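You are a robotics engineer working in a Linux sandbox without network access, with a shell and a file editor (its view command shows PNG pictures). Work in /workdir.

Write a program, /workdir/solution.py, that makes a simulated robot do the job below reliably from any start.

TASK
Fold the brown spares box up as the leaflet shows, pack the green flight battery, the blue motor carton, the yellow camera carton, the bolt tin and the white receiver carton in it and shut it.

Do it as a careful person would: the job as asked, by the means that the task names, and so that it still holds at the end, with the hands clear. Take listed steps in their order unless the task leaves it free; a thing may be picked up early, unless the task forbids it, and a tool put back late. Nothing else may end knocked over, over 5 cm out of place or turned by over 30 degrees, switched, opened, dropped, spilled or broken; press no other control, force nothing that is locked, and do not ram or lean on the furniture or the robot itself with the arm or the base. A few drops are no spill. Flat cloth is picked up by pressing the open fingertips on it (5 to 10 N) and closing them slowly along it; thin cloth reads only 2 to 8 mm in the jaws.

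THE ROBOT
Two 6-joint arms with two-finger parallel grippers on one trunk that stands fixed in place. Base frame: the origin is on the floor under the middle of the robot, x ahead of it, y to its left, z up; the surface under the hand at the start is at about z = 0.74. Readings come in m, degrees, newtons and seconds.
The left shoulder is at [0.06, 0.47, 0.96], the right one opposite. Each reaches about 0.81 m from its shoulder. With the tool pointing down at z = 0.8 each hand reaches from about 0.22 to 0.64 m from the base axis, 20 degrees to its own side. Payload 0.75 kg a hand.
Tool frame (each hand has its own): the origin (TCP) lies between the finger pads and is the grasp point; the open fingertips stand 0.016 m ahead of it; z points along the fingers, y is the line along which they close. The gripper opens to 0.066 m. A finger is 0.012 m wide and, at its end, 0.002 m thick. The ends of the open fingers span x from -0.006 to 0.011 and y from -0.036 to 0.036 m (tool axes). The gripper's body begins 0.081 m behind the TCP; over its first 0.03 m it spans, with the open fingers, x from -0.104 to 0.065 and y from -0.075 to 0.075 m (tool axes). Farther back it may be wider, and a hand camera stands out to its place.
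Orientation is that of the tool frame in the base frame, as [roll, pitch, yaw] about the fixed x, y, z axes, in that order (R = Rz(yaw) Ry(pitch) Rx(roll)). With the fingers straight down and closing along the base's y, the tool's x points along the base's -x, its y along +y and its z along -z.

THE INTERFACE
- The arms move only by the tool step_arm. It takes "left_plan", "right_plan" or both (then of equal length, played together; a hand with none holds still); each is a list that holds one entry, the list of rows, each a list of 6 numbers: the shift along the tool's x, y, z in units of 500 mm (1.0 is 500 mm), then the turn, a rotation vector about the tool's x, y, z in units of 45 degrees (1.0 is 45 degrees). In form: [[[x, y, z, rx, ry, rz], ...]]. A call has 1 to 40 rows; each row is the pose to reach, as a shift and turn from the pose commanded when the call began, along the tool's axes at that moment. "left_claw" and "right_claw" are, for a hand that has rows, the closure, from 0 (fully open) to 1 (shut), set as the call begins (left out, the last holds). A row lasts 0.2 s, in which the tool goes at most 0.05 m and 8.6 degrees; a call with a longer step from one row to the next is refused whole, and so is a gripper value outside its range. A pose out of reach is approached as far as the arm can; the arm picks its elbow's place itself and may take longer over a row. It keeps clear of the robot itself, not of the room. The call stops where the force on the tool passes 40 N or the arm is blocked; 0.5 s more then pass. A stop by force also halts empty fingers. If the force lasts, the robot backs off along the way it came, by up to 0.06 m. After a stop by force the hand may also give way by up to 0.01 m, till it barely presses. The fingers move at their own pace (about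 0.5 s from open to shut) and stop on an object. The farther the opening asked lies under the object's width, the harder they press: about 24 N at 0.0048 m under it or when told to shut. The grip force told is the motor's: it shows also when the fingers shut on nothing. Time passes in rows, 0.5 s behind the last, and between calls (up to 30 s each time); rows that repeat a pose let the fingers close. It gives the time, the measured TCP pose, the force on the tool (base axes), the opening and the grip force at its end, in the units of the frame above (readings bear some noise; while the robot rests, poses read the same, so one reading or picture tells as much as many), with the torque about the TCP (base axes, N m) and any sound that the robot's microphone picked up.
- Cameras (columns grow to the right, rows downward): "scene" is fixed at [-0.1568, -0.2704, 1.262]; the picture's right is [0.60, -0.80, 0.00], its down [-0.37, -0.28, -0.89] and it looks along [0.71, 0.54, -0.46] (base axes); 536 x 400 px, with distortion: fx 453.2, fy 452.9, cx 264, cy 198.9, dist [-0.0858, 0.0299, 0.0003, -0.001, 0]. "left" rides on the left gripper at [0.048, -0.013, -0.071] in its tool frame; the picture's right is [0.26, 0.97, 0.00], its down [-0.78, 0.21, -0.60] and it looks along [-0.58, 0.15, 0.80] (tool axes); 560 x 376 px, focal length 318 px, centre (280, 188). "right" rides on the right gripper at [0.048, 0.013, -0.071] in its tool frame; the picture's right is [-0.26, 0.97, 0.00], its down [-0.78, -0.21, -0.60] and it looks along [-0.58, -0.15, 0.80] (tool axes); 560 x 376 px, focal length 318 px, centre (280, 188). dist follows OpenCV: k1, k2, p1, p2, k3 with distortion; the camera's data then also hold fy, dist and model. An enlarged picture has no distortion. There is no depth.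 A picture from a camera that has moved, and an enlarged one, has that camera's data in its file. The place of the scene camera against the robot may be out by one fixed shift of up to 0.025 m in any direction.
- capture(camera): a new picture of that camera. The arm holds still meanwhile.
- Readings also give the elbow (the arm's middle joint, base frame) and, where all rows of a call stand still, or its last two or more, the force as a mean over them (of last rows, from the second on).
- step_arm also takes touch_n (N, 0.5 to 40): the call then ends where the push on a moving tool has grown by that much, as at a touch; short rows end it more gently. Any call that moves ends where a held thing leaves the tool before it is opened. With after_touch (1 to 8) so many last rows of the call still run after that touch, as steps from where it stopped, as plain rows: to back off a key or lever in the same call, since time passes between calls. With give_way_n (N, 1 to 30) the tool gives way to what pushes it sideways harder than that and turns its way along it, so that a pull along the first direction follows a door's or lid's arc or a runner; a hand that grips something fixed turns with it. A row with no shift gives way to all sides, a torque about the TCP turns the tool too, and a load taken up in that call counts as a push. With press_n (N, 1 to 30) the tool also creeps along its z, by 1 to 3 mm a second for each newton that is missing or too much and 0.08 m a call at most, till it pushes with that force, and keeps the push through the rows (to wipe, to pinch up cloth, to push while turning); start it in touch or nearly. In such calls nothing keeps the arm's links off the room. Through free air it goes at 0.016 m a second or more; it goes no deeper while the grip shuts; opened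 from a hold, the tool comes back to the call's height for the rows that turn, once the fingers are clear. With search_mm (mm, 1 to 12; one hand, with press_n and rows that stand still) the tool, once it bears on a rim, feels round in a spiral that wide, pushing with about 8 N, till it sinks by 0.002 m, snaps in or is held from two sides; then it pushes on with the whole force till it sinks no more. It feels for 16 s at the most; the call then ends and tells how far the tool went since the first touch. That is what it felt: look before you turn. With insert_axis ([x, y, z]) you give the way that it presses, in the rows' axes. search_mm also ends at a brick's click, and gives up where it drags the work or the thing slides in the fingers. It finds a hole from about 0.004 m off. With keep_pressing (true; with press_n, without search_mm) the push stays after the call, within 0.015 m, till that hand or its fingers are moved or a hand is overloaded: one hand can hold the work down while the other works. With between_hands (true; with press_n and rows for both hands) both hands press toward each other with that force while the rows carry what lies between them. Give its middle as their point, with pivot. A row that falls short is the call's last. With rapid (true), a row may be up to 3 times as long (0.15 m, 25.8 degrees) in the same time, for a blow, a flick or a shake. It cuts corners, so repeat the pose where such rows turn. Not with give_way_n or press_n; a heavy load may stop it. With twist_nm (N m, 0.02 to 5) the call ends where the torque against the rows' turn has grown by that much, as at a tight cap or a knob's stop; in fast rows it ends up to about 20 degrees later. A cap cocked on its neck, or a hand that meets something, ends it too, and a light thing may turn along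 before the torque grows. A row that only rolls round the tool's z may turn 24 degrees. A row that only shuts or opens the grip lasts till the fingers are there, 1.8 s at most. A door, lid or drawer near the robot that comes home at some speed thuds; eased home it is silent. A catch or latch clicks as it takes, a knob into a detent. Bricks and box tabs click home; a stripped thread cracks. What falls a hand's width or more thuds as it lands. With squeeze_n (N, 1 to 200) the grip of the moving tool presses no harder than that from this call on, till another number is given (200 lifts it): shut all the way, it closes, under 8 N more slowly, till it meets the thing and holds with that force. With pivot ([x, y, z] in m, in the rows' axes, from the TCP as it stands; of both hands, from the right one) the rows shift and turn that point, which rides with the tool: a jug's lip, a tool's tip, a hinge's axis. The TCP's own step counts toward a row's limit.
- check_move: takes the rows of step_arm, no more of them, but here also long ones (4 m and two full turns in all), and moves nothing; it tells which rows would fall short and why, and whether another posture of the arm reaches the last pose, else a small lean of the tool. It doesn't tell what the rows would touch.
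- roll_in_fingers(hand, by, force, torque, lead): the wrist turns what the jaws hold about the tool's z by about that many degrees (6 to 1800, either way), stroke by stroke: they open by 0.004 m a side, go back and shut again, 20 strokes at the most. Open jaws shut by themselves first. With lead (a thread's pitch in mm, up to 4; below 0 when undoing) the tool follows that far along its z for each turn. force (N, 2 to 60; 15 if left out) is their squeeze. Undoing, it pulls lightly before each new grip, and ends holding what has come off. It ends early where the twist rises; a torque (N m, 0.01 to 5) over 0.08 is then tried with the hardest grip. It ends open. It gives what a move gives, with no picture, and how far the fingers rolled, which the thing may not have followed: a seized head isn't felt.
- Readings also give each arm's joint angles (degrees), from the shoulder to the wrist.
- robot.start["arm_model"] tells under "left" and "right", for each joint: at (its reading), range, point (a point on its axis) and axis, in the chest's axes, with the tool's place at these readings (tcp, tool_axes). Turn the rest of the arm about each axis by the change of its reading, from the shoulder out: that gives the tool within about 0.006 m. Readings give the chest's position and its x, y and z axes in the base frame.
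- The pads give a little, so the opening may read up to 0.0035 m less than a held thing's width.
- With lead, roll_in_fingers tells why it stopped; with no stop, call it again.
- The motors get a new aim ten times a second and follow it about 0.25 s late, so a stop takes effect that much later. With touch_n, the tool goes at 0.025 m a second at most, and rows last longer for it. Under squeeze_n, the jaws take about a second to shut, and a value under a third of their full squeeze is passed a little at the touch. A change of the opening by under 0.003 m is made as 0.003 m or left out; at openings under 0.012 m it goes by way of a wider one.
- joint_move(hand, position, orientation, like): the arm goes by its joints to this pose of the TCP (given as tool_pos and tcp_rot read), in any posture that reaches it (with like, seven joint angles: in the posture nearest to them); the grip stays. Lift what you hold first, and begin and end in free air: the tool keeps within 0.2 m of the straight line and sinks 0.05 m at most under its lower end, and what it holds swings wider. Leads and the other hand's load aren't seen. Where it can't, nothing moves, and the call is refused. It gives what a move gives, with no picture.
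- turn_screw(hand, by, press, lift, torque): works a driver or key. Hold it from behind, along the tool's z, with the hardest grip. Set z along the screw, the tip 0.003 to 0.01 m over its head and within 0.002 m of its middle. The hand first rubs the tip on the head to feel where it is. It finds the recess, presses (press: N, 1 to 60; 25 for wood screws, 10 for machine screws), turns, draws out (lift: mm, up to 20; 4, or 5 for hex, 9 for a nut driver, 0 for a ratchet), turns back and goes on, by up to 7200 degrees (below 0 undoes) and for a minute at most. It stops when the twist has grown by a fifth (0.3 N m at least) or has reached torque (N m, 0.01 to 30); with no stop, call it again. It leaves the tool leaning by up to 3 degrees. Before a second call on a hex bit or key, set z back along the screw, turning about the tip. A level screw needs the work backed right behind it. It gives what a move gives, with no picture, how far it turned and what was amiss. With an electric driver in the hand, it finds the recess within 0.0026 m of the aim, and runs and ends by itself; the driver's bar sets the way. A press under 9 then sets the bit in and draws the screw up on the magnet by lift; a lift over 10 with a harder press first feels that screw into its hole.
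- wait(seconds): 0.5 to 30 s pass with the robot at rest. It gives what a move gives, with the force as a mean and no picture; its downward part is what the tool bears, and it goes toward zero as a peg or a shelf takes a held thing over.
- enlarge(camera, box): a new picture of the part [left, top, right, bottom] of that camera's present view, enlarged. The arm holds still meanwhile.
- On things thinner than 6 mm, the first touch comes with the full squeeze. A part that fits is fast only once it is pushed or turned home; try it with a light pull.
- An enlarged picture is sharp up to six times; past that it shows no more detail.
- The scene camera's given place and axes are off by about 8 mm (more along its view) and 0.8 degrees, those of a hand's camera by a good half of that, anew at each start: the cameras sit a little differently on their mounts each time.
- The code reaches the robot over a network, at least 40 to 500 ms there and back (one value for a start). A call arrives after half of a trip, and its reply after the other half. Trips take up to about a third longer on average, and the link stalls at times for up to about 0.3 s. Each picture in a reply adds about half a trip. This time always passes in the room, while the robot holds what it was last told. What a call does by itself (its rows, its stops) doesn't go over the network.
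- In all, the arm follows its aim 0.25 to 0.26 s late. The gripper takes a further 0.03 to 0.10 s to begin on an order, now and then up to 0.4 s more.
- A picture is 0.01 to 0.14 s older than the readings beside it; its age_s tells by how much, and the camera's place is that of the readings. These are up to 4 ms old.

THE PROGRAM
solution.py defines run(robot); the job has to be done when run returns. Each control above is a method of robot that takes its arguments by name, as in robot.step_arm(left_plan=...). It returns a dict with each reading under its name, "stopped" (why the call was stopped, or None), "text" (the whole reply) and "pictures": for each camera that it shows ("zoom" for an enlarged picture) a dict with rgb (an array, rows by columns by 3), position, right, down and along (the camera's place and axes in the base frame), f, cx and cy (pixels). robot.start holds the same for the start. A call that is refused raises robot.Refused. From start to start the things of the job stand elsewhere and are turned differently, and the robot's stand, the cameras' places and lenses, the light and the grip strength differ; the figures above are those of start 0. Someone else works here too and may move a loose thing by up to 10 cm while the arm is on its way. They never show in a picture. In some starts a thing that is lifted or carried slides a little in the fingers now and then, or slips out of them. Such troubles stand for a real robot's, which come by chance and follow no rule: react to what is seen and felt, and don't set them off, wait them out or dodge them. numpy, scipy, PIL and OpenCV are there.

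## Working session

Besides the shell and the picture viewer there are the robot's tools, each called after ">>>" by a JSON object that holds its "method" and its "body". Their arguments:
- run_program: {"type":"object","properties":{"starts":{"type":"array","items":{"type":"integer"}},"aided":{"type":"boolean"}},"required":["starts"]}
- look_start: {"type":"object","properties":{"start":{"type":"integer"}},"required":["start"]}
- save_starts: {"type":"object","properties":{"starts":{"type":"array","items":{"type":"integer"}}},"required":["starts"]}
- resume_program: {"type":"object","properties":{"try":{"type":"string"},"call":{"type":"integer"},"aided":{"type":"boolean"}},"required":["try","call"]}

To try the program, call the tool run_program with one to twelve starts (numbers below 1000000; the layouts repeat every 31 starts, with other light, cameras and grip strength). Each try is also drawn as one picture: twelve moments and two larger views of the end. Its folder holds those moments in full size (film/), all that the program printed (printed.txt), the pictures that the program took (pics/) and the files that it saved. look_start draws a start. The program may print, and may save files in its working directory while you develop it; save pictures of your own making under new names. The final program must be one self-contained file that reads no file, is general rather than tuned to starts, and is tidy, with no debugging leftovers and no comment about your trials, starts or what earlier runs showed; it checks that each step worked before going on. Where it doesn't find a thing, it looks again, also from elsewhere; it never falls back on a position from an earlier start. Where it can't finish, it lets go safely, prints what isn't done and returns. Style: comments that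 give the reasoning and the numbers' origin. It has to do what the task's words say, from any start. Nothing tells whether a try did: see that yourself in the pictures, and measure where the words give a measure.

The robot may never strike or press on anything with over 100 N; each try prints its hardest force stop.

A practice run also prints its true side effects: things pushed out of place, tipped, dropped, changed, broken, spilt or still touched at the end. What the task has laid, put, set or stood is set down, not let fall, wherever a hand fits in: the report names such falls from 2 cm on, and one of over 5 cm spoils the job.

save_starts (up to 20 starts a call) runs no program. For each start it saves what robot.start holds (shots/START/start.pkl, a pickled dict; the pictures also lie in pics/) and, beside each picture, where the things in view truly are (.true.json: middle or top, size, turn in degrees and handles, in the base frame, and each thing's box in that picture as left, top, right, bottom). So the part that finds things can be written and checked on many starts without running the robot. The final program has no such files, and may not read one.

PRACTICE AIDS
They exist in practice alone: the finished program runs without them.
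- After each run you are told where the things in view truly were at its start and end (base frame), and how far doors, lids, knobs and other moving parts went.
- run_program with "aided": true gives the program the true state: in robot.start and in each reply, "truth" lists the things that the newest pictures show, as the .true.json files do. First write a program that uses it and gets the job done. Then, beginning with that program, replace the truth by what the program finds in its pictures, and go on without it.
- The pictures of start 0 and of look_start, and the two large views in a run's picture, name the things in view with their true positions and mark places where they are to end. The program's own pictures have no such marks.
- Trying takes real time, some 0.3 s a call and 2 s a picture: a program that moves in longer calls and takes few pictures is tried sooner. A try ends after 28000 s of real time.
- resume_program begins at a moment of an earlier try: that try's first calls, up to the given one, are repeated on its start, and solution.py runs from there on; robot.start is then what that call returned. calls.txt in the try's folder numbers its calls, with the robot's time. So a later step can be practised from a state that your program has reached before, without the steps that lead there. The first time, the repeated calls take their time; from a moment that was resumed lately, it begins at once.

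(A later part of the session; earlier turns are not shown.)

```bash
cd /workdir && cat src/see.py src/survey.py src/box.py src/fold.py
```

```text
from arm import *
# ---------------------------------------------------------------- pictures

def pixels(shot, points):
    """Columns and rows of points given in the camera's axes."""
    z = np.maximum(points[..., 2], 1e-3)
    x, y = points[..., 0] / z, points[..., 1] / z
    if "dist" in shot:
        k1, k2, p1, p2, k3 = shot["dist"]
        r2 = np.minimum(x * x + y * y, 1.5)
        s = 1 + k1 * r2 + k2 * r2 ** 2 + k3 * r2 ** 3
        x, y = x * s + 2 * p1 * x * y + p2 * (r2 + 2 * x * x), y * s + p1 * (r2 + 2 * y * y) + 2 * p2 * x * y
    return np.stack([shot["f"] * x + shot["cx"], shot.get("fy", shot["f"]) * y + shot["cy"]], -1) - 0.5


def sample(image, uv):
    uv = uv.astype(np.float32)
    return cv2.remap(image, uv[..., 0], uv[..., 1], cv2.INTER_LINEAR, borderMode=cv2.BORDER_REPLICATE)


def in_view(shot, uv, rim=3):
    h, w = shot["rgb"].shape[:2]
    return (uv[..., 0] > rim) & (uv[..., 0] < w - 1 - rim) & (uv[..., 1] > rim) & (uv[..., 1] < h - 1 - rim)


def layers(shot):
    """Brightness and brownness. Card is far redder than blue under any lamp; the table, the
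    walls and the robot are grey. The 60 keeps the grain of dark places down."""
    if "light" not in shot:
        rgb = shot["rgb"].astype(np.float32)
        shot["light"] = rgb.sum(2)
        shot["brown"] = (rgb[..., 0] - rgb[..., 2]) / (shot["light"] + 60)
    return shot["light"], shot["brown"]


def normals(shot, view, points, along, outward):
    """Pixels of edge points and the edges' normals in the picture, pointing outward."""
    uv = pixels(shot, apply(view, points))
    t = pixels(shot, apply(view, points + along * MM)) - uv
    n = np.c_[t[:, 1], -t[:, 0]] / (np.linalg.norm(t, axis=1)[:, None] + 1e-9)
    out = pixels(shot, apply(view, points + outward * MM)) - uv
    return uv, n * np.sign((n * out).sum(1))[:, None]


def steepest_fall(image, uv, n, reach):
    """Where, within 'reach' pixels along each normal, the image falls most over 3 pixels."""
    k = np.arange(-reach - 2, reach + 2.1, 0.5)
    lines = uv[:, None] + k[None, :, None] * n[:, None]
    side = np.c_[n[:, 1], -n[:, 0]][:, None]
    values = sum(sample(image, lines + side * d) for d in (-1.5, 0, 1.5)) / 3
    fall = cv2.GaussianBlur(values[:, :-6] - values[:, 6:], (5, 1), 0)
    i, r = fall[:, 1:-1].argmax(1) + 1, np.arange(len(uv))
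    a, b, c = fall[r, i - 1], fall[r, i], fall[r, i + 1]
    offset = k[i + 3] + np.clip(0.25 * (a - c) / np.minimum(a - 2 * b + c, -1e-6), -0.5, 0.5)
    return uv + offset[:, None] * n, b


class Edges:
    """Points of a model's edges and where a picture shows them."""

    def __init__(self, shot, points, n, hits, keep):
        self.shot, self.points, self.n, self.hits = shot, points[keep], n[keep], hits[keep]

    def misfit(self, view):
        return ((pixels(self.shot, apply(view, self.points)) - self.hits) * self.n).sum(1)


def finger_edges(shot, view, reach):
    """The outline of the two open fingertips, dark against what lies behind."""
    points, along, outward = [], [], []
    for k in (-1, 1):
        for a, b, out in (((9.0, 35.2, 14), (13.0, 43.8, -6), (1, 0, 0)),
                          ((7.1, 33, 16), (0.1, 33, 16), (0, -1, 0)),
                          ((-2.1, 33.2, 14), (-10.2, 35.4, -9), (0, -1, 0))):
            a, b, out = np.multiply([a, b, out], [1, k, 1])
            points += list(np.linspace(a, b, 8) * MM)
            along += [unit(b - a)] * 8
            outward += [out] * 8
    points = np.array(points)
    uv, n = normals(shot, view, points, np.array(along), np.array(outward, float))
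    hits, rise = steepest_fall(-layers(shot)[0], uv, n, reach)
    return Edges(shot, points, n, hits, rise > 50)


# Half the outline of the flat blank (mm), from a rectified picture of it. Origin: the middle of
# the floor panel, on the table; y runs toward the lid.
HALF = np.array([(36, -200), (38, -203), (69, -203), (71, -200), (90.8, -200), (94.3, -144), (100.3, -144),
                 (100.3, -148), (136.5, -148), (146, -128), (146, -89.2), (148, -89.2), (148, 89.2),
                 (146, 89.2), (146, 128), (136.5, 148), (100.3, 148), (93, 149.6), (101, 151.3), (109.5, 157),
                 (118, 167.5), (127, 182), (135, 197.5), (135, 293), (93, 309.6), (92.7, 316.7), (87, 317),
                 (76, 359.6)]) * MM
OUTLINE = np.vstack([HALF, HALF[::-1] * [-1, 1]])
CARD = 3 * MM


def rim_points(polygon, step=6 * MM):
    """Points along the sides of a polygon (counter-clockwise), with the sides' directions."""
    points, along = [], []
    for a, b in zip(polygon, np.roll(polygon, -1, 0)):
        length = np.linalg.norm(b - a)
        if length > 8 * MM:
            n = int(length / step)
            points += list(a + (np.arange(n)[:, None] + 0.5) / n * (b - a))
            along += [(b - a) / length] * n
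    return np.pad(points, ((0, 0), (0, 1))), np.pad(along, ((0, 0), (0, 1)))


def card_edges(shot, view, points, along, outward, reach):
    """Where card gives way to something grey that is not a dark finger in front of it."""
    light, brown = layers(shot)
    uv, n = normals(shot, view, points, along, outward)
    hits, fall = steepest_fall(brown, uv, n, reach)
    inner, outer = sample(light, hits[:, None] + np.array([-3, 3])[:, None] * n[:, None]).T
    keep = (fall > 0.05) & in_view(shot, hits) & (outer > 0.45 * inner) & (apply(view, points)[:, 2] > 0.03)
    return Edges(shot, points, n, hits, keep)


def blank_edges(shot, view, reach):
    points, along = rim_points(OUTLINE)
    outward = np.cross(along, Z)
    # Where the cut face is in view, the outline is its lower edge.
    points[:, 2] = np.where(((inv(view)[:3, 3] - points) * outward).sum(1) > 0, 0, CARD)
    return card_edges(shot, view, points, along, outward, reach)


def fit_view(find, shot, view, reaches, doubt=(0.05, 0.1)):
    """Refine the pose of a model in the camera's axes, in ever narrower searches. 'doubt' is
    how far (m, radians) it may go for the cost of one pixel."""
    for reach in reaches:
        edges = find(shot, view, reach)
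        x = least_squares(lambda x: np.r_[edges.misfit(nudge(x) @ view), x / np.repeat(doubt, 3)],
                          np.zeros(6), loss="cauchy", f_scale=max(0.4, reach / 8), x_scale=0.01, max_nfev=25).x
        view = nudge(x) @ view
    return view, find(shot, view, reaches[-1])


def on_table(x, y, heading, height):
    return pose(spin(2, heading), (x, y, height))


def calibrate(shots, blank):
    """Find each arm's zero errors and camera seat, and the blank's place, from pictures
    {arm: [shot]} that show the flat blank beyond the open fingers. Returns the blank's pose
    and the median misfit in pixels."""
    seen = {}
    for arm, series in shots.items():
        bright = dict(series[0], rgb=np.percentile([s["rgb"] for s in series], 75, axis=0))
        bright.pop("light", None)
        starts = [pose(p=(x, y, 0)) @ inv(arm.mount) for x in (-0.006, 0.006) for y in (-0.006, 0.006)]
        fits = [fit_view(finger_edges, bright, v, (20, 10, 5, 2), (0.01, 0.003)) for v in starts]
        tips = max(fits, key=lambda f: (np.abs(f[1].misfit(f[0])) < 0.7).sum())[1]
        views = []
        for shot in series:
            view, edges = fit_view(blank_edges, shot, inv(arm.true(shot["q"]) @ arm.mount) @ blank, (30, 20, 10, 5, 3))
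            if (np.abs(edges.misfit(view)) < 0.7).sum() > 50:
                views.append(edges)
        seen[arm] = tips, views
    # The spreads are those of the robot's data sheet: wrist zeros 2 degrees, camera seat 4 mm and
    # 0.4 degrees. A picture's own pose may be off by 0.7 mm and 0.12 degrees (play in the gears).
    spread = np.r_[np.radians([0.6, 0.6, 0.6, 2, 2, 2]), [4 * MM] * 3, np.radians([0.45] * 3), [1 * MM] * 3]
    play = np.r_[[0.7 * MM] * 3, np.radians([0.12] * 3)]
    base = np.r_[blank[:2, 3], np.arctan2(blank[1, 0], blank[0, 0]), blank[2, 3]]

    def whitened(edges, view):
        """The edges' own best view and the matrix that weighs a step from it."""
        fit = least_squares(lambda x: edges.misfit(nudge(x) @ view), np.zeros(6), loss="cauchy", f_scale=0.4, x_scale=0.01)
        info = fit.jac.T @ fit.jac / 0.6 ** 2 + np.eye(6)
        return nudge(fit.x) @ view, np.linalg.cholesky(np.linalg.inv(np.linalg.inv(info) + np.diag(play ** 2))).T

    measured = {arm: [(e.shot["q"], *whitened(e, inv(arm.true(e.shot["q"]) @ arm.mount) @ blank)) for e in views]
                for arm, (_, views) in seen.items()}

    def unpack(x):
        for i, arm in enumerate(seen):
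            v = x[4 + 15 * i:19 + 15 * i] * spread
            arm.zero, arm.seat = v[:6], pose(p=v[12:])
            arm.mount = pose(p=v[6:9]) @ arm.told_mount @ nudge(np.r_[0, 0, 0, v[9:12]])
        return on_table(*(base + x[:4] * [0.03, 0.03, 0.1, 0.002]))

    def misfit(x):
        B, out = unpack(x), [x]
        for arm, (tips, _) in seen.items():
            out.append(tips.misfit(inv(arm.mount)) / 1.0)
            for q, view, weight in measured[arm]:
                D = inv(arm.true(q) @ arm.mount) @ B @ inv(view)
                out.append(weight @ np.r_[D[:3, 3], rotvec(D[:3, :3])])
        return np.concatenate(out)

    fit = least_squares(misfit, np.zeros(4 + 15 * len(seen)), loss="soft_l1", f_scale=2)
    return unpack(fit.x), {arm: len(m) for arm, m in measured.items()}, np.sqrt(np.mean(fit.fun ** 2))
from see import *
# ---------------------------------------------------------------- looking round

PARK = np.radians([5, 0, 75, 0, 95, 0])  # hand high beside the work, clear of the other arm


def viewpoint(arm, eye, target, right):
    """The tool pose that puts the hand's camera at 'eye', looking at 'target'."""
    z = unit(target - eye)
    x = unit(right - z * np.dot(right, z))
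    return pose(np.c_[x, np.cross(z, x), z], eye) @ inv(arm.mount)


def survey_poses(arm, blank, count=7):
    """Views of the blank that lie far apart in the joints, so that each zero error shows."""
    rng, found = np.random.default_rng(0), []
    rim = apply(blank, rim_points(OUTLINE)[0])
    for _ in range(1500):
        target = apply(blank, [0, rng.uniform(-0.05, 0.22), 0])
        eye = target + rng.uniform([-0.2, -0.35, 0.2], [0.1, 0.35, 0.34])
        T = viewpoint(arm, eye, target, rot(Z, rng.uniform(0, 360)) @ X)
        q = arm.solve(T)
        if (arm.margin(q) > 8 and abs(q[3]) < 1.2 and T[2, 2] < -0.55 and T[2, 3] > blank[2, 3] + 0.13
                and 0.29 < T[0, 3] < 0.52 and apply(T, [-0.11, 0, -0.1])[0] < 0.6):
            p = apply(inv(T @ arm.mount), rim)
            # The fingers hide the picture's lower corners.
            clear = (p[:, 2] > 0) & (np.abs(p[:, 0]) < 0.8 * p[:, 2]) & (np.abs(p[:, 1]) < 0.55 * p[:, 2])
            clear &= (p[:, 1] < -0.2 * p[:, 2]) | (np.abs(p[:, 0]) < 0.35 * p[:, 2])
            found.append((clear.sum(), q))
    found = [q for _, q in sorted(found, key=lambda f: -f[0])[:max(2 * count, len(found) // 2)]]
    chosen = found[:1]
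    while len(chosen) < min(count, len(found)):
        chosen.append(max(found, key=lambda q: min(np.linalg.norm((q - c) * [2, 2, 1, 1.5, 1.5, 0.7]) for c in chosen)))
    return sorted(chosen, key=lambda q: q[5])


def survey(rig, blank):
    shots = {}
    for arm in rig.arms:
        rig.jump(arm, PARK)
    for arm in rig.arms:
        shots[arm] = []
        for q in survey_poses(arm, blank):
            rig.swing(arm, q)
            shots[arm].append(rig.look(arm))
        rig.swing(arm, PARK)
    return calibrate(shots, blank)
from see import *
# ---------------------------------------------------------------- the box

def mirrored(half):
    return list(half) + [(-x, y) for x, y in half[::-1]]


def panel_table():
    """name: (parent, a point of the crease, the way the flat panel leaves it, outline), in mm on
    the flat blank, from a rectified picture of it. The origin is the middle of the floor, on the
    table; y runs toward the lid."""
    table = {
        "floor": (None, (0, 0), (0, 1), mirrored([(96.5, -91.5), (96.5, 91.5)])),
        "front wall": ("floor", (0, -91.5), (0, -1), mirrored([(98.3, -142.6), (98.3, -91.5)])),
        "wall top": ("front wall", (0, -142.6), (0, -1), mirrored([(94.3, -148.9), (94.3, -142.6)])),
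        "inner wall": ("wall top", (0, -148.9), (0, -1),
                       mirrored([(36, -200), (38, -203), (69, -203), (71, -200), (90.8, -200), (94, -148.9)])),
        "back wall": ("floor", (0, 91.5), (0, 1), mirrored([(96.5, 91.5), (96.5, 142.5)])),
        "lid": ("back wall", (0, 142.5), (0, 1), mirrored([(92.7, 142.5), (92.7, 315.5)])),
        "lid flap": ("lid", (0, 315.5), (0, 1), mirrored([(87, 315.5), (76, 359.6)])),
    }
    ear = [(100.3, 88), (146, 88), (146, 128), (136.5, 148), (100.3, 148)]
    wing = [(92, 149.6), (101, 151.3), (109.5, 157), (118, 167.5), (127, 182), (135, 197.5), (135, 293), (92, 309.6)]
    for name, s in (("right", 1), ("left", -1)):
        def placed(outline, t=1):
            return [(s * x, t * y) for x, y in outline][::s * t]
        table[name + " side"] = ("floor", (s * 96.5, 0), (s, 0), placed([(96.5, -89.2), (148, -89.2), (148, 89.2), (96.5, 89.2)]))
        table[name + " front ear"] = (name + " side", (s * 123, -88), (0, -1), placed(ear, -1))
        table[name + " back ear"] = (name + " side", (s * 123, 88), (0, 1), placed(ear))
        table[name + " lid wing"] = ("lid", (s * 92, 245), (s, 0), placed(wing))
    return table


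class Panel:
    def __init__(self, parent, point, outward, outline):
        self.parent, self.outline = parent, np.array(outline) * MM
        x = np.r_[outward, 0.0]
        # The crease's frame: x leaves it along the flat panel, z is up. Card bends at its middle.
        self.crease = pose(np.c_[x, np.cross(Z, x), Z], np.r_[np.array(point) * MM, CARD / 2])
        self.length = ((np.array(outline) - point) @ outward).max()

    def folded(self, angle):
        return self.crease @ pose(spin(1, -np.radians(angle))) @ inv(self.crease)


PANELS = {name: Panel(*row) for name, row in panel_table().items()}


class Box:
    """Where the box is and how far each crease is bent."""

    def __init__(self, place, angles=None):
        self.place = place
        self.angle = dict.fromkeys(PANELS, 0.0) | (angles or {})

    def frame(self, name):
        """Takes points of the flat blank to where they are on this panel."""
        panel = PANELS[name]
        return self.place if panel.parent is None else self.frame(panel.parent) @ panel.folded(self.angle[name])

    def crease(self, name):
        return self.frame(PANELS[name].parent) @ PANELS[name].crease
from box import *
# ---------------------------------------------------------------- folding

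class Stance:
    """A hand that works across a crease: the jaws close at right angles to it.

    Places are in mm from the crease: x outward, z up. 'roll' tips the hand's top inward, about
    the crease. Free choices, made for the arm's sake: which finger is the outer one ('flip'),
    the place along the crease, and a lean about the line along which the jaws close."""

    INNER, MIDDLE, OUTER = -1, 0, 1

    def __init__(self, arm, frame, flip, lean, along=0):
        self.arm, self.frame, self.flip, self.lean, self.along = arm, frame, flip, lean, along

    def tip(self, which, width):
        """The lowest point of that fingertip; its edge is 10 mm wide."""
        return finger(which * self.flip, width * MM) + X * 5 * MM * np.clip(-self.lean / 5, -1, 1)

    def at(self, which, x, z, roll, width):
        R = self.frame[:3, :3] @ spin(1, -np.radians(roll))
        R = tool(np.zeros(3), np.zeros(3), -R[:, 2], self.flip * R[:, 0])[:3, :3] @ spin(1, np.radians(self.lean))
        return pose(R, apply(self.frame, np.array([x, self.along, z]) * MM) - R @ self.tip(which, width))

    def where(self, which):
        """x and z of a fingertip, as the readings have it."""
        return apply(inv(self.frame) @ self.arm.now, self.tip(which, self.arm.width / MM))[::2] / MM

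    def ease(self, keys):
        return ease(self.arm, [self.at(*key) for key in keys]) - abs(self.lean) / 5


def ease(arm, poses):
    """The least margin of the joints over the poses; more than 20 degrees is of no use."""
    q, least = None, 20.0
    for T in poses:
        q = arm.solve(T, q)
        if q is None:
            return -180.0
        least = min(least, arm.margin(q))
    return least


def best_stance(arms, frame, keys, places=(0,), leans=(0, 10, -10, 20, -20, 30, -30, 40, -40)):
    options = [Stance(arm, frame, flip, lean, along) for arm in arms for flip in (1, -1)
               for lean in leans for along in places]
    scores = [s.ease(keys) - abs(s.along) / 20 for s in options]
    return options[int(np.argmax(scores))], max(scores)


def polar(r, angle, out=0.0):
    """The point r mm up a panel that stands at this angle, 'out' mm off its outer side."""
    a = np.radians(angle)
    return r * np.cos(a) + out * np.sin(a), r * np.sin(a) - out * np.cos(a)


PRESS = 19  # N on the fingertip that holds the blank down


def bear(rig, st, which, x, z, roll, width, force=PRESS):
    """Set one fingertip down at x, z and press with it. Returns where the readings have it."""
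    arm, tip = st.arm, st.tip(which, width)
    arm.press = 0
    path = rig.trace(arm, [st.at(which, x, z + 5, roll, width), st.at(which, x, z, roll, width)], 0.004, tip)
    rig.play({arm: path}, loaded=True, rest=0)
    arm.press, arm.press_at = force, tip
    rig.play({arm: [arm.aim]}, loaded=True)
    return st.where(which)


def stroke(rig, st, length, angle):
    arm, inner, outer = st.arm, st.INNER, st.OUTER
    edge = polar(length, angle, 1.5)[0]
    back = min(61.5 - edge, 0.85 * length)
    wide = min(back + edge + 6, 66)
    rig.move(arm, st.at(inner, -back, 12, 0, wide), width=wide * MM)
    x = -back - 0.7 * (st.where(inner)[0] + back)
    level, z = 0, 0
    if angle < 4:
        z = bear(rig, st, inner, x, 0, 0, wide, 8)[1]
        table = bear(rig, st, outer, x + wide, z - 3, -5, wide, 8)[1]
        level = np.degrees((table + 0.1 - z) / wide)
    x, z = bear(rig, st, inner, x, z, level, wide)
    note(rig, st, f"level {level:.1f}")
    least = 0.7 * back if angle > 27 else back + edge - (10 if angle < 5 else 22)
    rig.grip(arm, least * MM, rows=1, squeeze_n=11)
    note(rig, st, f"pinched {back:.0f}")
    for roll in [30] if angle < 4 else [15, 30, 42] + ([42] if angle > 27 else []):
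        width = arm.width / MM
        arm.press_at = st.tip(inner, width)
        path = rig.trace(arm, [st.at(inner, x, z, level + 3, width)], 0.003, arm.press_at) if angle < 4 else []
        rig.play({arm: path + rig.trace(arm, [st.at(inner, x, z, roll, width)], 0.007, arm.press_at)[len(path) // 2:]}, loaded=True)
        note(rig, st, roll)
    return x, z, roll


def let_go(rig, st, x, z, roll):
    """Open in steps while the hand rolls back: the jaws are quicker than the arm, and a rolled
    hand that opens at once rams its lower fingertip into the table."""
    arm, width = st.arm, st.arm.width / MM
    arm.press = 8
    for share, step in ((0.55, 7), (0.2, 14), (0, 25)):
        width = min(width + step, 66)
        arm.press_at = st.tip(st.INNER, width)
        rig.move(arm, st.at(st.INNER, x, z, roll * share, width), step=0.02, width=width * MM, loaded=True, rest=0, squeeze_n=200)
    arm.press = 0
    rig.move(arm, st.at(st.INNER, x, 14, 0, 66), width=OPEN)
    note(rig, st, "let go")


def press_over(rig, st, length, angle, most):
    """A stroke for a panel that is steep enough to slide on the finger: the outer tip goes round
    the crease, by way of 'most' degrees and back."""
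    arm, inner = st.arm, st.INNER
    back = min(61.5 - polar(length, angle, 1.5)[0], length + 4)
    rig.move(arm, st.at(inner, -back, 12, 0, 66), width=OPEN)
    x, z = bear(rig, st, inner, -back - 0.7 * (st.where(inner)[0] + back), 0, 0, 66, 16)
    r = 0.55 * back
    ways = [(r + 1.5, 0.4 * r)] + [polar(r, a, 1.5) for a in np.linspace(90, most, 2 + int((most - 90) / 30))]
    for i, (u, v) in enumerate(ways + ways[-2::-1]):
        width, roll = min(np.hypot(u + back, v - 1.5), 66), np.degrees(np.arctan2(v - 1.5, u + back))
        arm.press, arm.press_at = 16 if i < len(ways) else 10, st.tip(inner, width)
        rig.move(arm, st.at(inner, x, z, roll, width), step=0.006 if i < len(ways) else 0.02, width=width * MM, loaded=True,
                 rest=int(i < len(ways)), squeeze_n=7)
        note(rig, st, f"{roll:.0f}")
    arm.press = 0
    rig.move(arm, st.at(inner, x, 14, 0, 66), width=OPEN, squeeze_n=200)
    note(rig, st, "left")


def note(*a):
    pass
```

```bash
cd /workdir && cat exp/dev.py exp/e16.py exp/e17.py exp/off.py; cat build.py sheet.py; cat src/blank.py; nproc; free -g
```

```text
from survey import *
import pickle, sys, time
np.set_printoptions(precision=1,suppress=True,linewidth=200)
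LOG=open('log.txt','w')
def say(*a): print(*a,file=LOG,flush=True)
class Spy:
    def __init__(s,robot,n=0): s.r=robot; s.n=n; s.start=robot.start; s.Refused=robot.Refused; s.last=robot.start; s.t=0; s.truth=robot.start.get('truth')
    def __getattr__(s,name):
        def f(**k):
            s.n+=1; r=getattr(s.r,name)(**k); s.last=r; s.t=r.get('time',s.t); s.truth=r.get('truth',s.truth)
            if r.get('stopped'): say('   STOP',s.n,r['stopped'][:150])
            for l in r['text'].split('\n'):
                if any(w in l for w in ('sound','click','thud','heard','short','slid','left the')): say('   TXT',s.n,l[:200])
            return r
        return f
def checkpoint(name,rig,**extra):
    spy=rig.robot; rig.robot=None
    pickle.dump(dict(n=spy.n,arms=[a.__dict__|{'chain':a.chain.__dict__} for a in rig.arms],extra=extra),open(f'ck_{name}.pkl','wb')); rig.robot=spy
    say('CHECKPOINT',name,spy.n)
def restore(robot,path):
    d=pickle.load(open(path,'rb')); rig=Rig.__new__(Rig); rig.robot=Spy(robot,d['n']); rig.text=''; rig.arms=[]
    for v in d['arms']:
        a=Arm.__new__(Arm); a.__dict__=dict(v); a.chain=Chain.__new__(Chain); a.chain.__dict__=v['chain']; rig.arms.append(a)
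    rig.left,rig.right=rig.arms
    return rig,d['extra']
def things(rig): return {t['name'].replace('brown spares box','').strip():t for t in rig.robot.truth or []}
def true_box(rig):
    b=things(rig)['']; return on_table(*b['centre'][:2],np.radians(b['yaw']),0.74)
def report(rig,tag,B=None,pic=False):
    if pic: rig.call('capture',camera='scene')
    T=things(rig); s=' '.join(f"{''.join(w[0] for w in n.split()).upper()}={t['now']:.0f}" for n,t in sorted(T.items()) if 'now' in t and abs(t['now'])>0.4)
    b=T.get('',{}); o=''
    if B is not None:
        for a in rig.arms:
            if a.now[2,3]<0.9: o+=f" | {a.side[0]} tip {apply(inv(B)@a.now,TIP)*1000} err {B[:3,:3].T@(apply(a.now,TIP)-apply(a.goal,TIP))*1000} w{a.width*1000:.0f} F{B[:3,:3].T@a.force}"
    say(f"[{rig.robot.n} {rig.robot.t:.0f}s] {tag}: {s} box {b.get('centre')} {b.get('yaw')} t{b.get('tilt')}{o}")
def snap(rig,name,P,w=70):
    c=rig.scene; u=pixels(c,apply(inv(camera_pose(c)),P)); H,W=c['rgb'].shape[:2]
    x=int(np.clip(u[0]-w,0,W-2*w)); y=int(np.clip(u[1]-w*.75,0,H-1.5*w))
    z=rig.call('enlarge',camera='scene',box=[x,y,x+2*w,y+int(1.5*w)])['pictures']['zoom']
    cv2.imwrite(f's_{rig.robot.n:03d}_{name}.png',z['rgb'][:,:,::-1])
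def tracked(rig,B0,c0=(.445,.226),yaw0=173.):
    b=things(rig)['']; return pose(rot(Z,b['yaw']-yaw0)@B0[:3,:3],B0[:3,3]+[b['centre'][0]-c0[0],b['centre'][1]-c0[1],0])
from fold import *
def note(rig,st,tag):
    a=st.arm
    report(rig,f'{tag} in={st.where(-1)} out={st.where(1)} w={a.width*1000:.1f} g={rig.robot.last.get(a.side+"_grip_force")} F={np.linalg.norm(a.force):.0f}')
def report(rig,tag,B=None,pic=False):
    if pic: rig.call('capture',camera='scene')
    T=things(rig); s=' '.join(f"{''.join(w[0] for w in n.split()).upper()}={t['now']:.0f}" for n,t in sorted(T.items()) if 'now' in t and abs(t['now'])>1.5)
    b=T.get('',{}); c=b.get('centre',[0,0,0])
    say(f"[{rig.robot.n} {rig.robot.t:.0f}s] {tag}: {s} box {c[0]*1000:.0f},{c[1]*1000:.0f},{c[2]*1000-740:.0f} {b.get('yaw')}"+(f" t{b.get('tilt')}" if b.get('tilt') else ''))
CUR={}
def note(rig,st,tag):
    name=CUR['name']; c=Box(tracked(rig,CUR['B0']),{k:v['now'] for k,v in things(rig).items() if k in PANELS}).crease(name); d=apply(inv(st.frame),c[:3,3])*1000; a=st.arm
    say(f"{rig.robot.n} {rig.robot.t:.0f}s {tag}: a={things(rig).get(name,{}).get('now')} in={st.where(-1)-[d[0],0]} out={st.where(1)-[d[0],0]} w={a.width*1000:.1f} g={rig.robot.last.get(a.side+'_grip_force')} F={(st.frame[:3,:3].T@a.force)[::2].round()} mv={d[0]:.0f}")
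def box_true(rig):
    """best fit of the box pose to all pivots in the truth (relative to the calibrated start)"""
    T=things(rig); ang={k:v['now'] for k,v in T.items() if k in PANELS and 'now' in v}; b=T['']
    B=on_table(*b['centre'][:2],np.radians(b['yaw']),0.74); pts=[(np.zeros(3),np.array(b['centre']))]
    for k,v in T.items():
        if k in PANELS and 'pivot' in v and k in PIV:
            p=PANELS[k].parent
            if p=='floor' or all(a in ang and abs(ang[a])<3 for a in ([p] if p!='lid' else ['lid','back wall'])): pts.append((np.array(PIV[k])*MM,np.array(v['pivot'])))
    f=lambda x: np.r_[np.concatenate([(apply(on_table(*x,0.74),np.r_[p[:2],0])-q)[:2] for p,q in pts]),(x[2]-np.radians(b['yaw']))*.05]
    x=least_squares(f,[*b['centre'][:2],np.radians(b['yaw'])]).x
    return Box(CUR.get('corr',np.eye(4))@on_table(*x,0.74),ang)
PIV={'right side':(96.5,0),'left side':(-96.5,0),'back wall':(0,91.5),'front wall':(0,-91.5),'lid':(0,142.5),'lid flap':(0,315.5),'right lid wing':(92,229),'left lid wing':(-92,229),'wall top':(0,-142.6)}
def crease_true(rig,name): return box_true(rig).crease(name)
def note(rig,st,tag):
    name=CUR['name']; d=apply(inv(st.frame),crease_true(rig,name)[:3,3])*1000; a=st.arm
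    say(f"{rig.robot.n} {rig.robot.t:.0f}s {tag}: a={things(rig).get(name,{}).get('now')} in={st.where(-1)-[d[0],0]} out={st.where(1)-[d[0],0]} w={a.width*1000:.1f} g={rig.robot.last.get(a.side+'_grip_force')} F={(st.frame[:3,:3].T@a.force)[::2].round()} mv={d[0]:.0f}")
from dev import *
KEYS=[(-1,-10,0,0,66),(-1,-10,0,42,50),(-1,-10,70,0,66)]
def crease_it(rig,name,length,goal,most):
    CUR['name']=name; rig.call('capture',camera='scene')
    st,e=best_stance([rig.left],crease_true(rig,name),KEYS,leans=(0,10,-10)); say('==',name,st.flip,st.lean,e); L=st.arm
    rig.swing(L,L.solve(st.at(-1,-10,90,0,66)),width=OPEN); rig.look(L)
    for i in range(9):
        st.frame=crease_true(rig,name); a=things(rig)[name]['now']; say('--',a)
        if a>goal: break
        try:
            if a>45: press_over(rig,st,length,a,most if a>62 else min(most,135))
            else: let_go(rig,st,*stroke(rig,st,length,a))
        except Stopped:
            note(rig,st,'stopped'); rig.grip(L,OPEN,rows=1,squeeze_n=200); rig.move(L,shifted(L.now,Z*.03))
        rig.look(L)
    rig.move(L,st.at(-1,-10,90,0,66))
def run(robot):
    rig=Rig(Spy(robot)); rig.scene={k:v for k,v in robot.start['pictures']['scene'].items()}
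    B,n,res=survey(rig,true_box(rig)); say(n,res)
    rig.call('capture',camera='scene'); CUR['corr']=B@inv(box_true(rig).place); x=dict(corr=CUR['corr'],scene=rig.scene)
    checkpoint('cal',rig,**x)
    crease_it(rig,'right lid wing',43,80,170); checkpoint('w',rig,**x)
    for name in ('right side','left side'):
        crease_it(rig,name,51.5,60,130); checkpoint(name[0],rig,**x)
from dev import *
def run(robot):
    rig,x=restore(robot,'/workdir/runs/026_start6/ck_cal.pkl'); CUR['corr']=x['corr']; rig.scene=x['scene']
    L,R=rig.arms; name=CUR['name']='right lid wing'; rig.call('capture',camera='scene')
    st=Stance(L,crease_true(rig,name),1,0)
    rig.swing(L,L.solve(st.at(-1,-10,90,0,66)),width=OPEN); rig.look(L)
    A=lambda: things(rig)[name]['now']
    for lean,back,sq,dl in ((0,18,11,0),(0,8,11,0),(0,8,5,0),(10,8,5,0),(0,8,11,-.6)):
        st.lean=lean; st.frame=crease_true(rig,name); wide=back+43+6
        rig.move(L,st.at(-1,-back,12,0,wide),width=wide*MM,squeeze_n=200)
        xx=-back-.7*(st.where(-1)[0]+back)
        z=bear(rig,st,-1,xx,0,0,wide,8)[1]; table=bear(rig,st,1,xx+wide,z-3,-5,wide,8)[1]; level=np.degrees((table+.1-z)/wide)+dl
        xx,z=bear(rig,st,-1,xx,z,level,wide)
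        rig.grip(L,(back+43-8)*MM,rows=1,squeeze_n=sq); w=L.width/MM
        s=f"{lean} {back} {sq} z={z:.1f} table={table:.1f} lv={level:.1f}"
        f=lambda: f" | a={A()} {st.where(-1)}{st.where(1)} g={rig.robot.last['left_grip_force']}"
        s+=f()
        for d in (1,2,4):
            L.press_at=st.tip(-1,w); rig.move(L,st.at(-1,xx,z,level+d,w),step=.002,about=L.press_at,loaded=True,rest=0); s+=f()
            if d==2 and back==18: rig.look(L); snap(rig,'a',apply(st.frame,[.03,0,0]),25)
        say(s); L.press=0
        rig.move(L,st.at(-1,xx,3,2,66),st.at(-1,xx,20,0,66),width=OPEN,loaded=True,squeeze_n=200)
        if A()>1: rig.move(L,st.at(-1,-30,20,-8,66),st.at(1,30,0,-8,66),st.at(1,30,20,-8,66),step=.006)
# offline helpers
import sys,json,pickle,glob
sys.path[:0]=['/workdir/src']
from survey import *
np.set_printoptions(precision=1,suppress=True,linewidth=200)
def load_shot(png):
    s=json.load(open(png.replace('.png','.json'))); s['rgb']=cv2.imread(png)[:,:,::-1].copy(); return s
def load_arms(path):
    d=pickle.load(open(path,'rb')); out=[]
    for v in d['arms']:
        a=Arm.__new__(Arm); a.__dict__=dict(v); a.chain=Chain.__new__(Chain); a.chain.__dict__=v['chain']; out.append(a)
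    return out,d['extra']
def posed(arm,s):
    s['q']=arm.chain.inverse(camera_pose(s)@inv(arm.told_mount)); s['pose']=arm.true(s['q'])@arm.mount; return s
import sys,re
# usage: build.py part1.py part2.py ... -> solution.py
out=[]
for f in sys.argv[1:]:
    t=open(f).read()
    t=re.sub(r'(?m)^from \w+ import \*.*\n','',t)
    out.append(t)
open('/workdir/solution.py','w').write('\n\n'.join(out))
import sys,glob,cv2,numpy as np
# sheet.py cols width files...
cols,w=int(sys.argv[1]),int(sys.argv[2]); fs=sys.argv[3:]; h=int(w*.74)
W=np.zeros((h*((len(fs)+cols-1)//cols),w*cols,3),np.uint8)
for i,f in enumerate(fs):
    im=cv2.imread(f); s=min(w/im.shape[1],h/im.shape[0]); im=cv2.resize(im,None,fx=s,fy=s,interpolation=cv2.INTER_AREA)[:h,:w]
    cv2.putText(im,f.split('/')[-1][:-4],(3,14),0,.5,(0,0,255),1,cv2.LINE_AA)
    W[(i//cols)*h:(i//cols)*h+im.shape[0],(i%cols)*w:(i%cols)*w+im.shape[1]]=im
cv2.imwrite('/workdir/m0.png',W)
from kin import *
import cv2
HALF = np.array([(0,-200),(36,-200),(38,-203),(69,-203),(71,-200),(90.8,-200),(94.3,-144),(98.3,-144),(100.3,-144),(100.3,-148),(136.5,-148),(146,-128),(146,-89.2),(148,-89.2),
  (148,89.2),(146,89.2),(146,128),(136.5,148),(100.3,148),(93,149.6),(101,151.3),(109.5,157),(118,167.5),(127,182),(135,197.5),(135,293),(93,309.6),(92.7,316.7),(87,317),(76,359.6),(0,359.6)])/1000
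OUT = np.vstack([HALF[1:-1], HALF[-2:0:-1]*[-1,1]])
def outline_samples(poly, step=0.006, minlen=0.008):
    P=[];N=[];I=[]
    for i,(a,b) in enumerate(zip(poly,np.roll(poly,-1,0))):
        L=np.linalg.norm(b-a)
        if L<minlen: continue
        n=max(1,int(L/step)); t=(np.arange(n)+.5)/n; d=(b-a)/L
        P+=list(a+t[:,None]*(b-a)); N+=[[d[1],-d[0]]]*n; I+=[i]*n
    return np.array(P),np.array(N),np.array(I)
def cam_pose(c):
    U,_,V=np.linalg.svd(np.c_[c['right'],c['down'],c['along']])
    return pose(U@V,c['position'])
def pix(c,X):
    z=np.maximum(X[...,2],1e-3); x=X[...,0]/z; y=X[...,1]/z
    if 'dist' in c:
        k1,k2,p1,p2,k3=c['dist']; r2=np.minimum(x*x+y*y,1.5); s=1+k1*r2+k2*r2*r2+k3*r2**3
        x,y=x*s+2*p1*x*y+p2*(r2+2*x*x), y*s+p1*(r2+2*y*y)+2*p2*x*y
    return np.stack([c['f']*x+c['cx']-0.5,c.get('fy',c['f'])*y+c['cy']-0.5],-1)
def sample(img,uv):
    uv=uv.astype(np.float32)
    return cv2.remap(img,uv[...,0],uv[...,1],cv2.INTER_LINEAR,borderMode=cv2.BORDER_REPLICATE)
def delta(x):
    return pose(Rot.from_rotvec(x[3:6]).as_matrix(),x[:3])
def edge_hits(c,X,P,N,reach):
    rgb=c['rgb'].astype(np.float32); s=rgb.sum(2)
    brown=(rgb[...,0]-rgb[...,2])/(s+60)
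    eye=inv(X)[:3,3]
    z=np.where(((eye[:2]-P)*N).sum(1)>0,0.0,0.003)
    P3=np.c_[P,z]; T3=np.c_[-N[:,1],N[:,0],0*z]
    uv=pix(c,apply(X,P3)); t=pix(c,apply(X,P3+T3*1e-3))-uv; o=pix(c,apply(X,P3+np.c_[N,0*z]*1e-3))-uv
    t/=np.linalg.norm(t,axis=1)[:,None]+1e-9; n=np.c_[t[:,1],-t[:,0]]; n*=np.sign((n*o).sum(1))[:,None]
    k=np.arange(-reach-3,reach+3.1,0.5)
    G=uv[:,None]+k[None,:,None]*n[:,None]
    b=sum(sample(brown,G+t[:,None]*d) for d in (-1.5,0,1.5))/3; L=sample(s,G)
    g=(b[:,:-6]-b[:,6:]); g=cv2.GaussianBlur(g,(5,1),0)
    i=np.clip(g[:,3:-3].argmax(1)+3,1,g.shape[1]-2); r=np.arange(len(i))
    a0,a1,a2=g[r,i-1],g[r,i],g[r,i+1]; off=k[i+3]+0.5*np.clip(0.5*(a0-a2)/np.minimum(a0-2*a1+a2,-1e-6),-1,1)
    hit=uv+off[:,None]*n
    H,W=s.shape
    ok=(a1>0.05)&(hit[:,0]>3)&(hit[:,0]<W-4)&(hit[:,1]>3)&(hit[:,1]<H-4)&(apply(X,P3)[:,2]>0.03)
    ok&=L[r,np.minimum(i+9,len(k)-1)]>0.45*L[r,np.maximum(i-3,0)]
    return P3,n,hit,ok
def fit_flat(c,X,poly=OUT):
    from scipy.optimize import least_squares
    P,N,I=outline_samples(poly)
    for reach in (30,20,10,5,3):
        P3,n,hit,ok=edge_hits(c,X,P,N,reach)
        def f(x): return np.r_[((pix(c,apply(delta(x)@X,P3[ok]))-hit[ok])*n[ok]).sum(1),x[:3]*reach*3,x[3:]*reach]
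        s=least_squares(f,np.zeros(6),loss='cauchy',f_scale=reach/8)
        X=delta(s.x)@X
    res=s.fun[:-6]
    return X,res,(P3[ok],n[ok],hit[ok],I[ok]),s
2
               total        used        free      shared  buff/cache   available
Mem:               3           0           3           0           0           3
Swap:              0           0           0
```

View /workdir/start0/pics/000_scene.png

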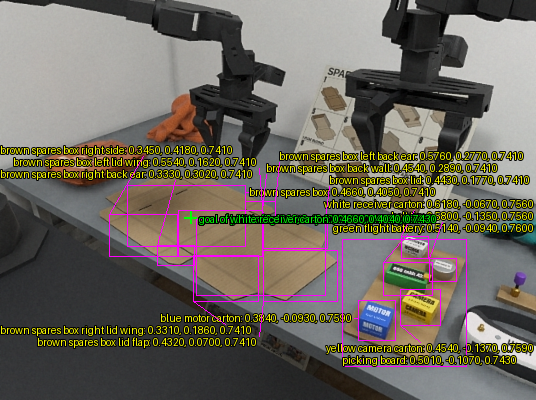

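```bash
cd /workdir && head -16 runs/026_start6/log.txt | sed 's/  */ /g' | cut -c1-200; echo; cat runs/027_start6/log.txt | sed 's/  */ /g' | cut -c1-400; grep -n "right side" -A22 runs/026_start6/log.txt | sed 's/  */ /g' | cut -c1-160 | head -30
```

```text
{<<run_path>.Arm object at 0x7f9b4cced2b0>: 7, <<run_path>.Arm object at 0x7f9b4ccf8e10>: 7} 0.7178510840406721
CHECKPOINT cal 33
== right lid wing 1 10 16.13194333528973
-- 0.0
43 102s level -2.1: a=0.1 in=[-18.5 1.3] out=[47.3 -0.9] w=65.9 g=0.0 F=[-2. 18.] mv=-1
44 108s pinched 18: a=0.3 in=[-17.6 1. ] out=[43.1 -1. ] w=60.8 g=10.5 F=[-3. 19.] mv=-0
45 111s 30: a=0.3 in=[-17.6 1.9] out=[25.9 26.4] w=49.9 g=0.0 F=[10. 21.] mv=2
49 116s let go: a=0.4 in=[-17.3 13.7] out=[48.2 13.5] w=65.5 g=0.0 F=[-5. -9.] mv=-2
-- 0.4
57 124s level -2.1: a=0.4 in=[-17.8 1.2] out=[47.3 -1. ] w=65.1 g=0.1 F=[-3. 22.] mv=-1
58 130s pinched 18: a=0.6 in=[-17.9 1.2] out=[42.9 -1. ] w=60.8 g=10.2 F=[-1. 23.] mv=-0
59 133s 30: a=0.1 in=[-18.1 2.2] out=[26.2 26.9] w=50.7 g=0.0 F=[11. 21.] mv=1
63 138s let go: a=0.3 in=[-18.4 12.8] out=[47.5 12.7] w=65.9 g=0.0 F=[-5. -7.] mv=-1
-- 0.3
71 147s level -2.3: a=0.3 in=[-18. 1.2] out=[47.8 -1.3] w=65.9 g=0.0 F=[-3. 20.] mv=-1
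72 152s pinched 18: a=0.3 in=[-18. 1.] out=[43.1 -1.3] w=61.2 g=11.0 F=[-1. 22.] mv=2

0 18 11 z=1.4 table=-1.3 lv=-2.1 | a=0.3 [-17.2 1. ][42.8 -1.3] g=10.4 | a=2.2 [-17.4 1.1][42.7 0.2] g=10.4 | a=3.3 [-17.3 1.2][42.8 1. ] g=10.1 | a=6.3 [-17.4 1.3][42.7 3.4] g=9.4
0 8 11 z=1.4 table=-1.0 lv=-2.6 | a=0.1 [-5.9 1.4][44.3 -1. ] g=10.0 | a=1.6 [-6. 1.3][44.2 0. ] g=10.3 | a=2.9 [-5.9 1.3][44.4 1. ] g=10.3 | a=5.0 [-6. 1.6][44.3 2.7] g=9.9
0 8 5 z=1.2 table=-1.2 lv=-2.5 | a=1.1 [-7.5 1.1][44. -1.2] g=4.7 | a=2.3 [-7.5 1.1][44. -0.2] g=5.0 | a=3.3 [-7.3 1.2][43.8 0.6] g=5.7 | a=6.0 [-7.3 1.3][43.8 2.8] g=4.7
10 8 5 z=1.4 table=-1.0 lv=-2.5 | a=0.4 [-6.5 1.2][44.6 -1. ] g=4.4 | a=0.9 [-6.4 1.2][44.7 0.1] g=3.9 | a=2.0 [-6.5 1.2][44.6 0.9] g=4.2 | a=4.3 [-6.2 1.4][44.5 2.7] g=4.0
0 8 11 z=1.6 table=-1.0 lv=-2.9 | a=1.1 [-5.1 1.3][44.8 -1.1] g=10.3 | a=2.4 [-5.1 1.3][44.8 -0.1] g=10.0 | a=3.6 [-5.3 1.5][44.6 0.9] g=9.9 | a=5.9 [-5.2 1.1][44.6 2.2] g=10.2
 STOP 99 stopped in row 2 (left hand): the force on the tool passed its limit at 40 N (the readings are from after the stop); the commanded pose is now the mea
50:== right side 1 -10 17.776932894809207
51--- 0.0
52-173 309s level -1.8: a=0.1 in=[-8.5 -0.1] out=[57.3 -2. ] w=65.9 g=0.0 F=[ 1. 23.] mv=-3
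53-174 315s pinched 10: a=0.2 in=[-8.5 -0. ] out=[52. -2.] w=60.5 g=10.5 F=[-0. 22.] mv=-1
54-175 318s 30: a=38.0 in=[-8.6 1. ] out=[41.3 29.1] w=57.3 g=9.6 F=[14. 26.] mv=-2
55-179 322s let go: a=13.6 in=[-7.8 14. ] out=[56.6 14.4] w=64.4 g=0.0 F=[-2. -8.] mv=-2
56--- 13.6
57-183 326s level 0.0: a=13.6 in=[-11.2 0.1] out=[53.5 0.2] w=64.7 g=0.1 F=[ 4. 20.] mv=-1
58-184 332s pinched 11: a=13.6 in=[-10.7 0. ] out=[50.9 0.1] w=61.6 g=10.4 F=[ 3. 22.] mv=0
59-185 333s 15: a=32.7 in=[-10.7 0.4] out=[46.9 15.9] w=59.7 g=9.8 F=[11. 24.] mv=0
60-186 335s 30: a=50.8 in=[-10.9 1.2] out=[38.6 29.2] w=56.9 g=9.8 F=[16. 28.] mv=0
61-187 337s 42: a=65.9 in=[-11.4 1.5] out=[28.8 37.3] w=53.8 g=9.6 F=[13. 30.] mv=-0
62-191 342s let go: a=28.2 in=[-10.7 14. ] out=[54.8 13.9] w=65.5 g=0.1 F=[-4. -8.] mv=-1
63--- 28.2
64-195 346s level 0.0: a=28.2 in=[-15.2 -0.1] out=[49.9 0.2] w=65.1 g=0.1 F=[ 1. 23.] mv=-1
65-196 351s pinched 15: a=28.5 in=[-14.6 -0.1] out=[44.7 -0.1] w=59.3 g=9.3 F=[-0. 23.] mv=1
66-197 353s 15: a=49.0 in=[-12. 1.] out=[39.2 14.8] w=53.0 g=8.8 F=[12. 23.] mv=1
67-198 355s 30: a=79.9 in=[-9.8 1.3] out=[24.3 20.9] w=39.4 g=3.2 F=[ 9. 22.] mv=0
68-199 357s 42: a=121.5 in=[-5. 1.7] out=[1.4 7.4] w=8.6 g=0.1 F=[12. 15.] mv=-1
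69- STOP 200 stopped in row 4 (left hand): the force on the tool passed its limit at 40 N (the readings are from after the stop); the commanded pose is now the 
70-200 359s stopped: a=122.6 in=[-5.1 1.8] out=[1.3 7.6] w=8.6 g=0.0 F=[0. 8.] mv=-8
71--- 66.6
72-CHECKPOINT r 204
```

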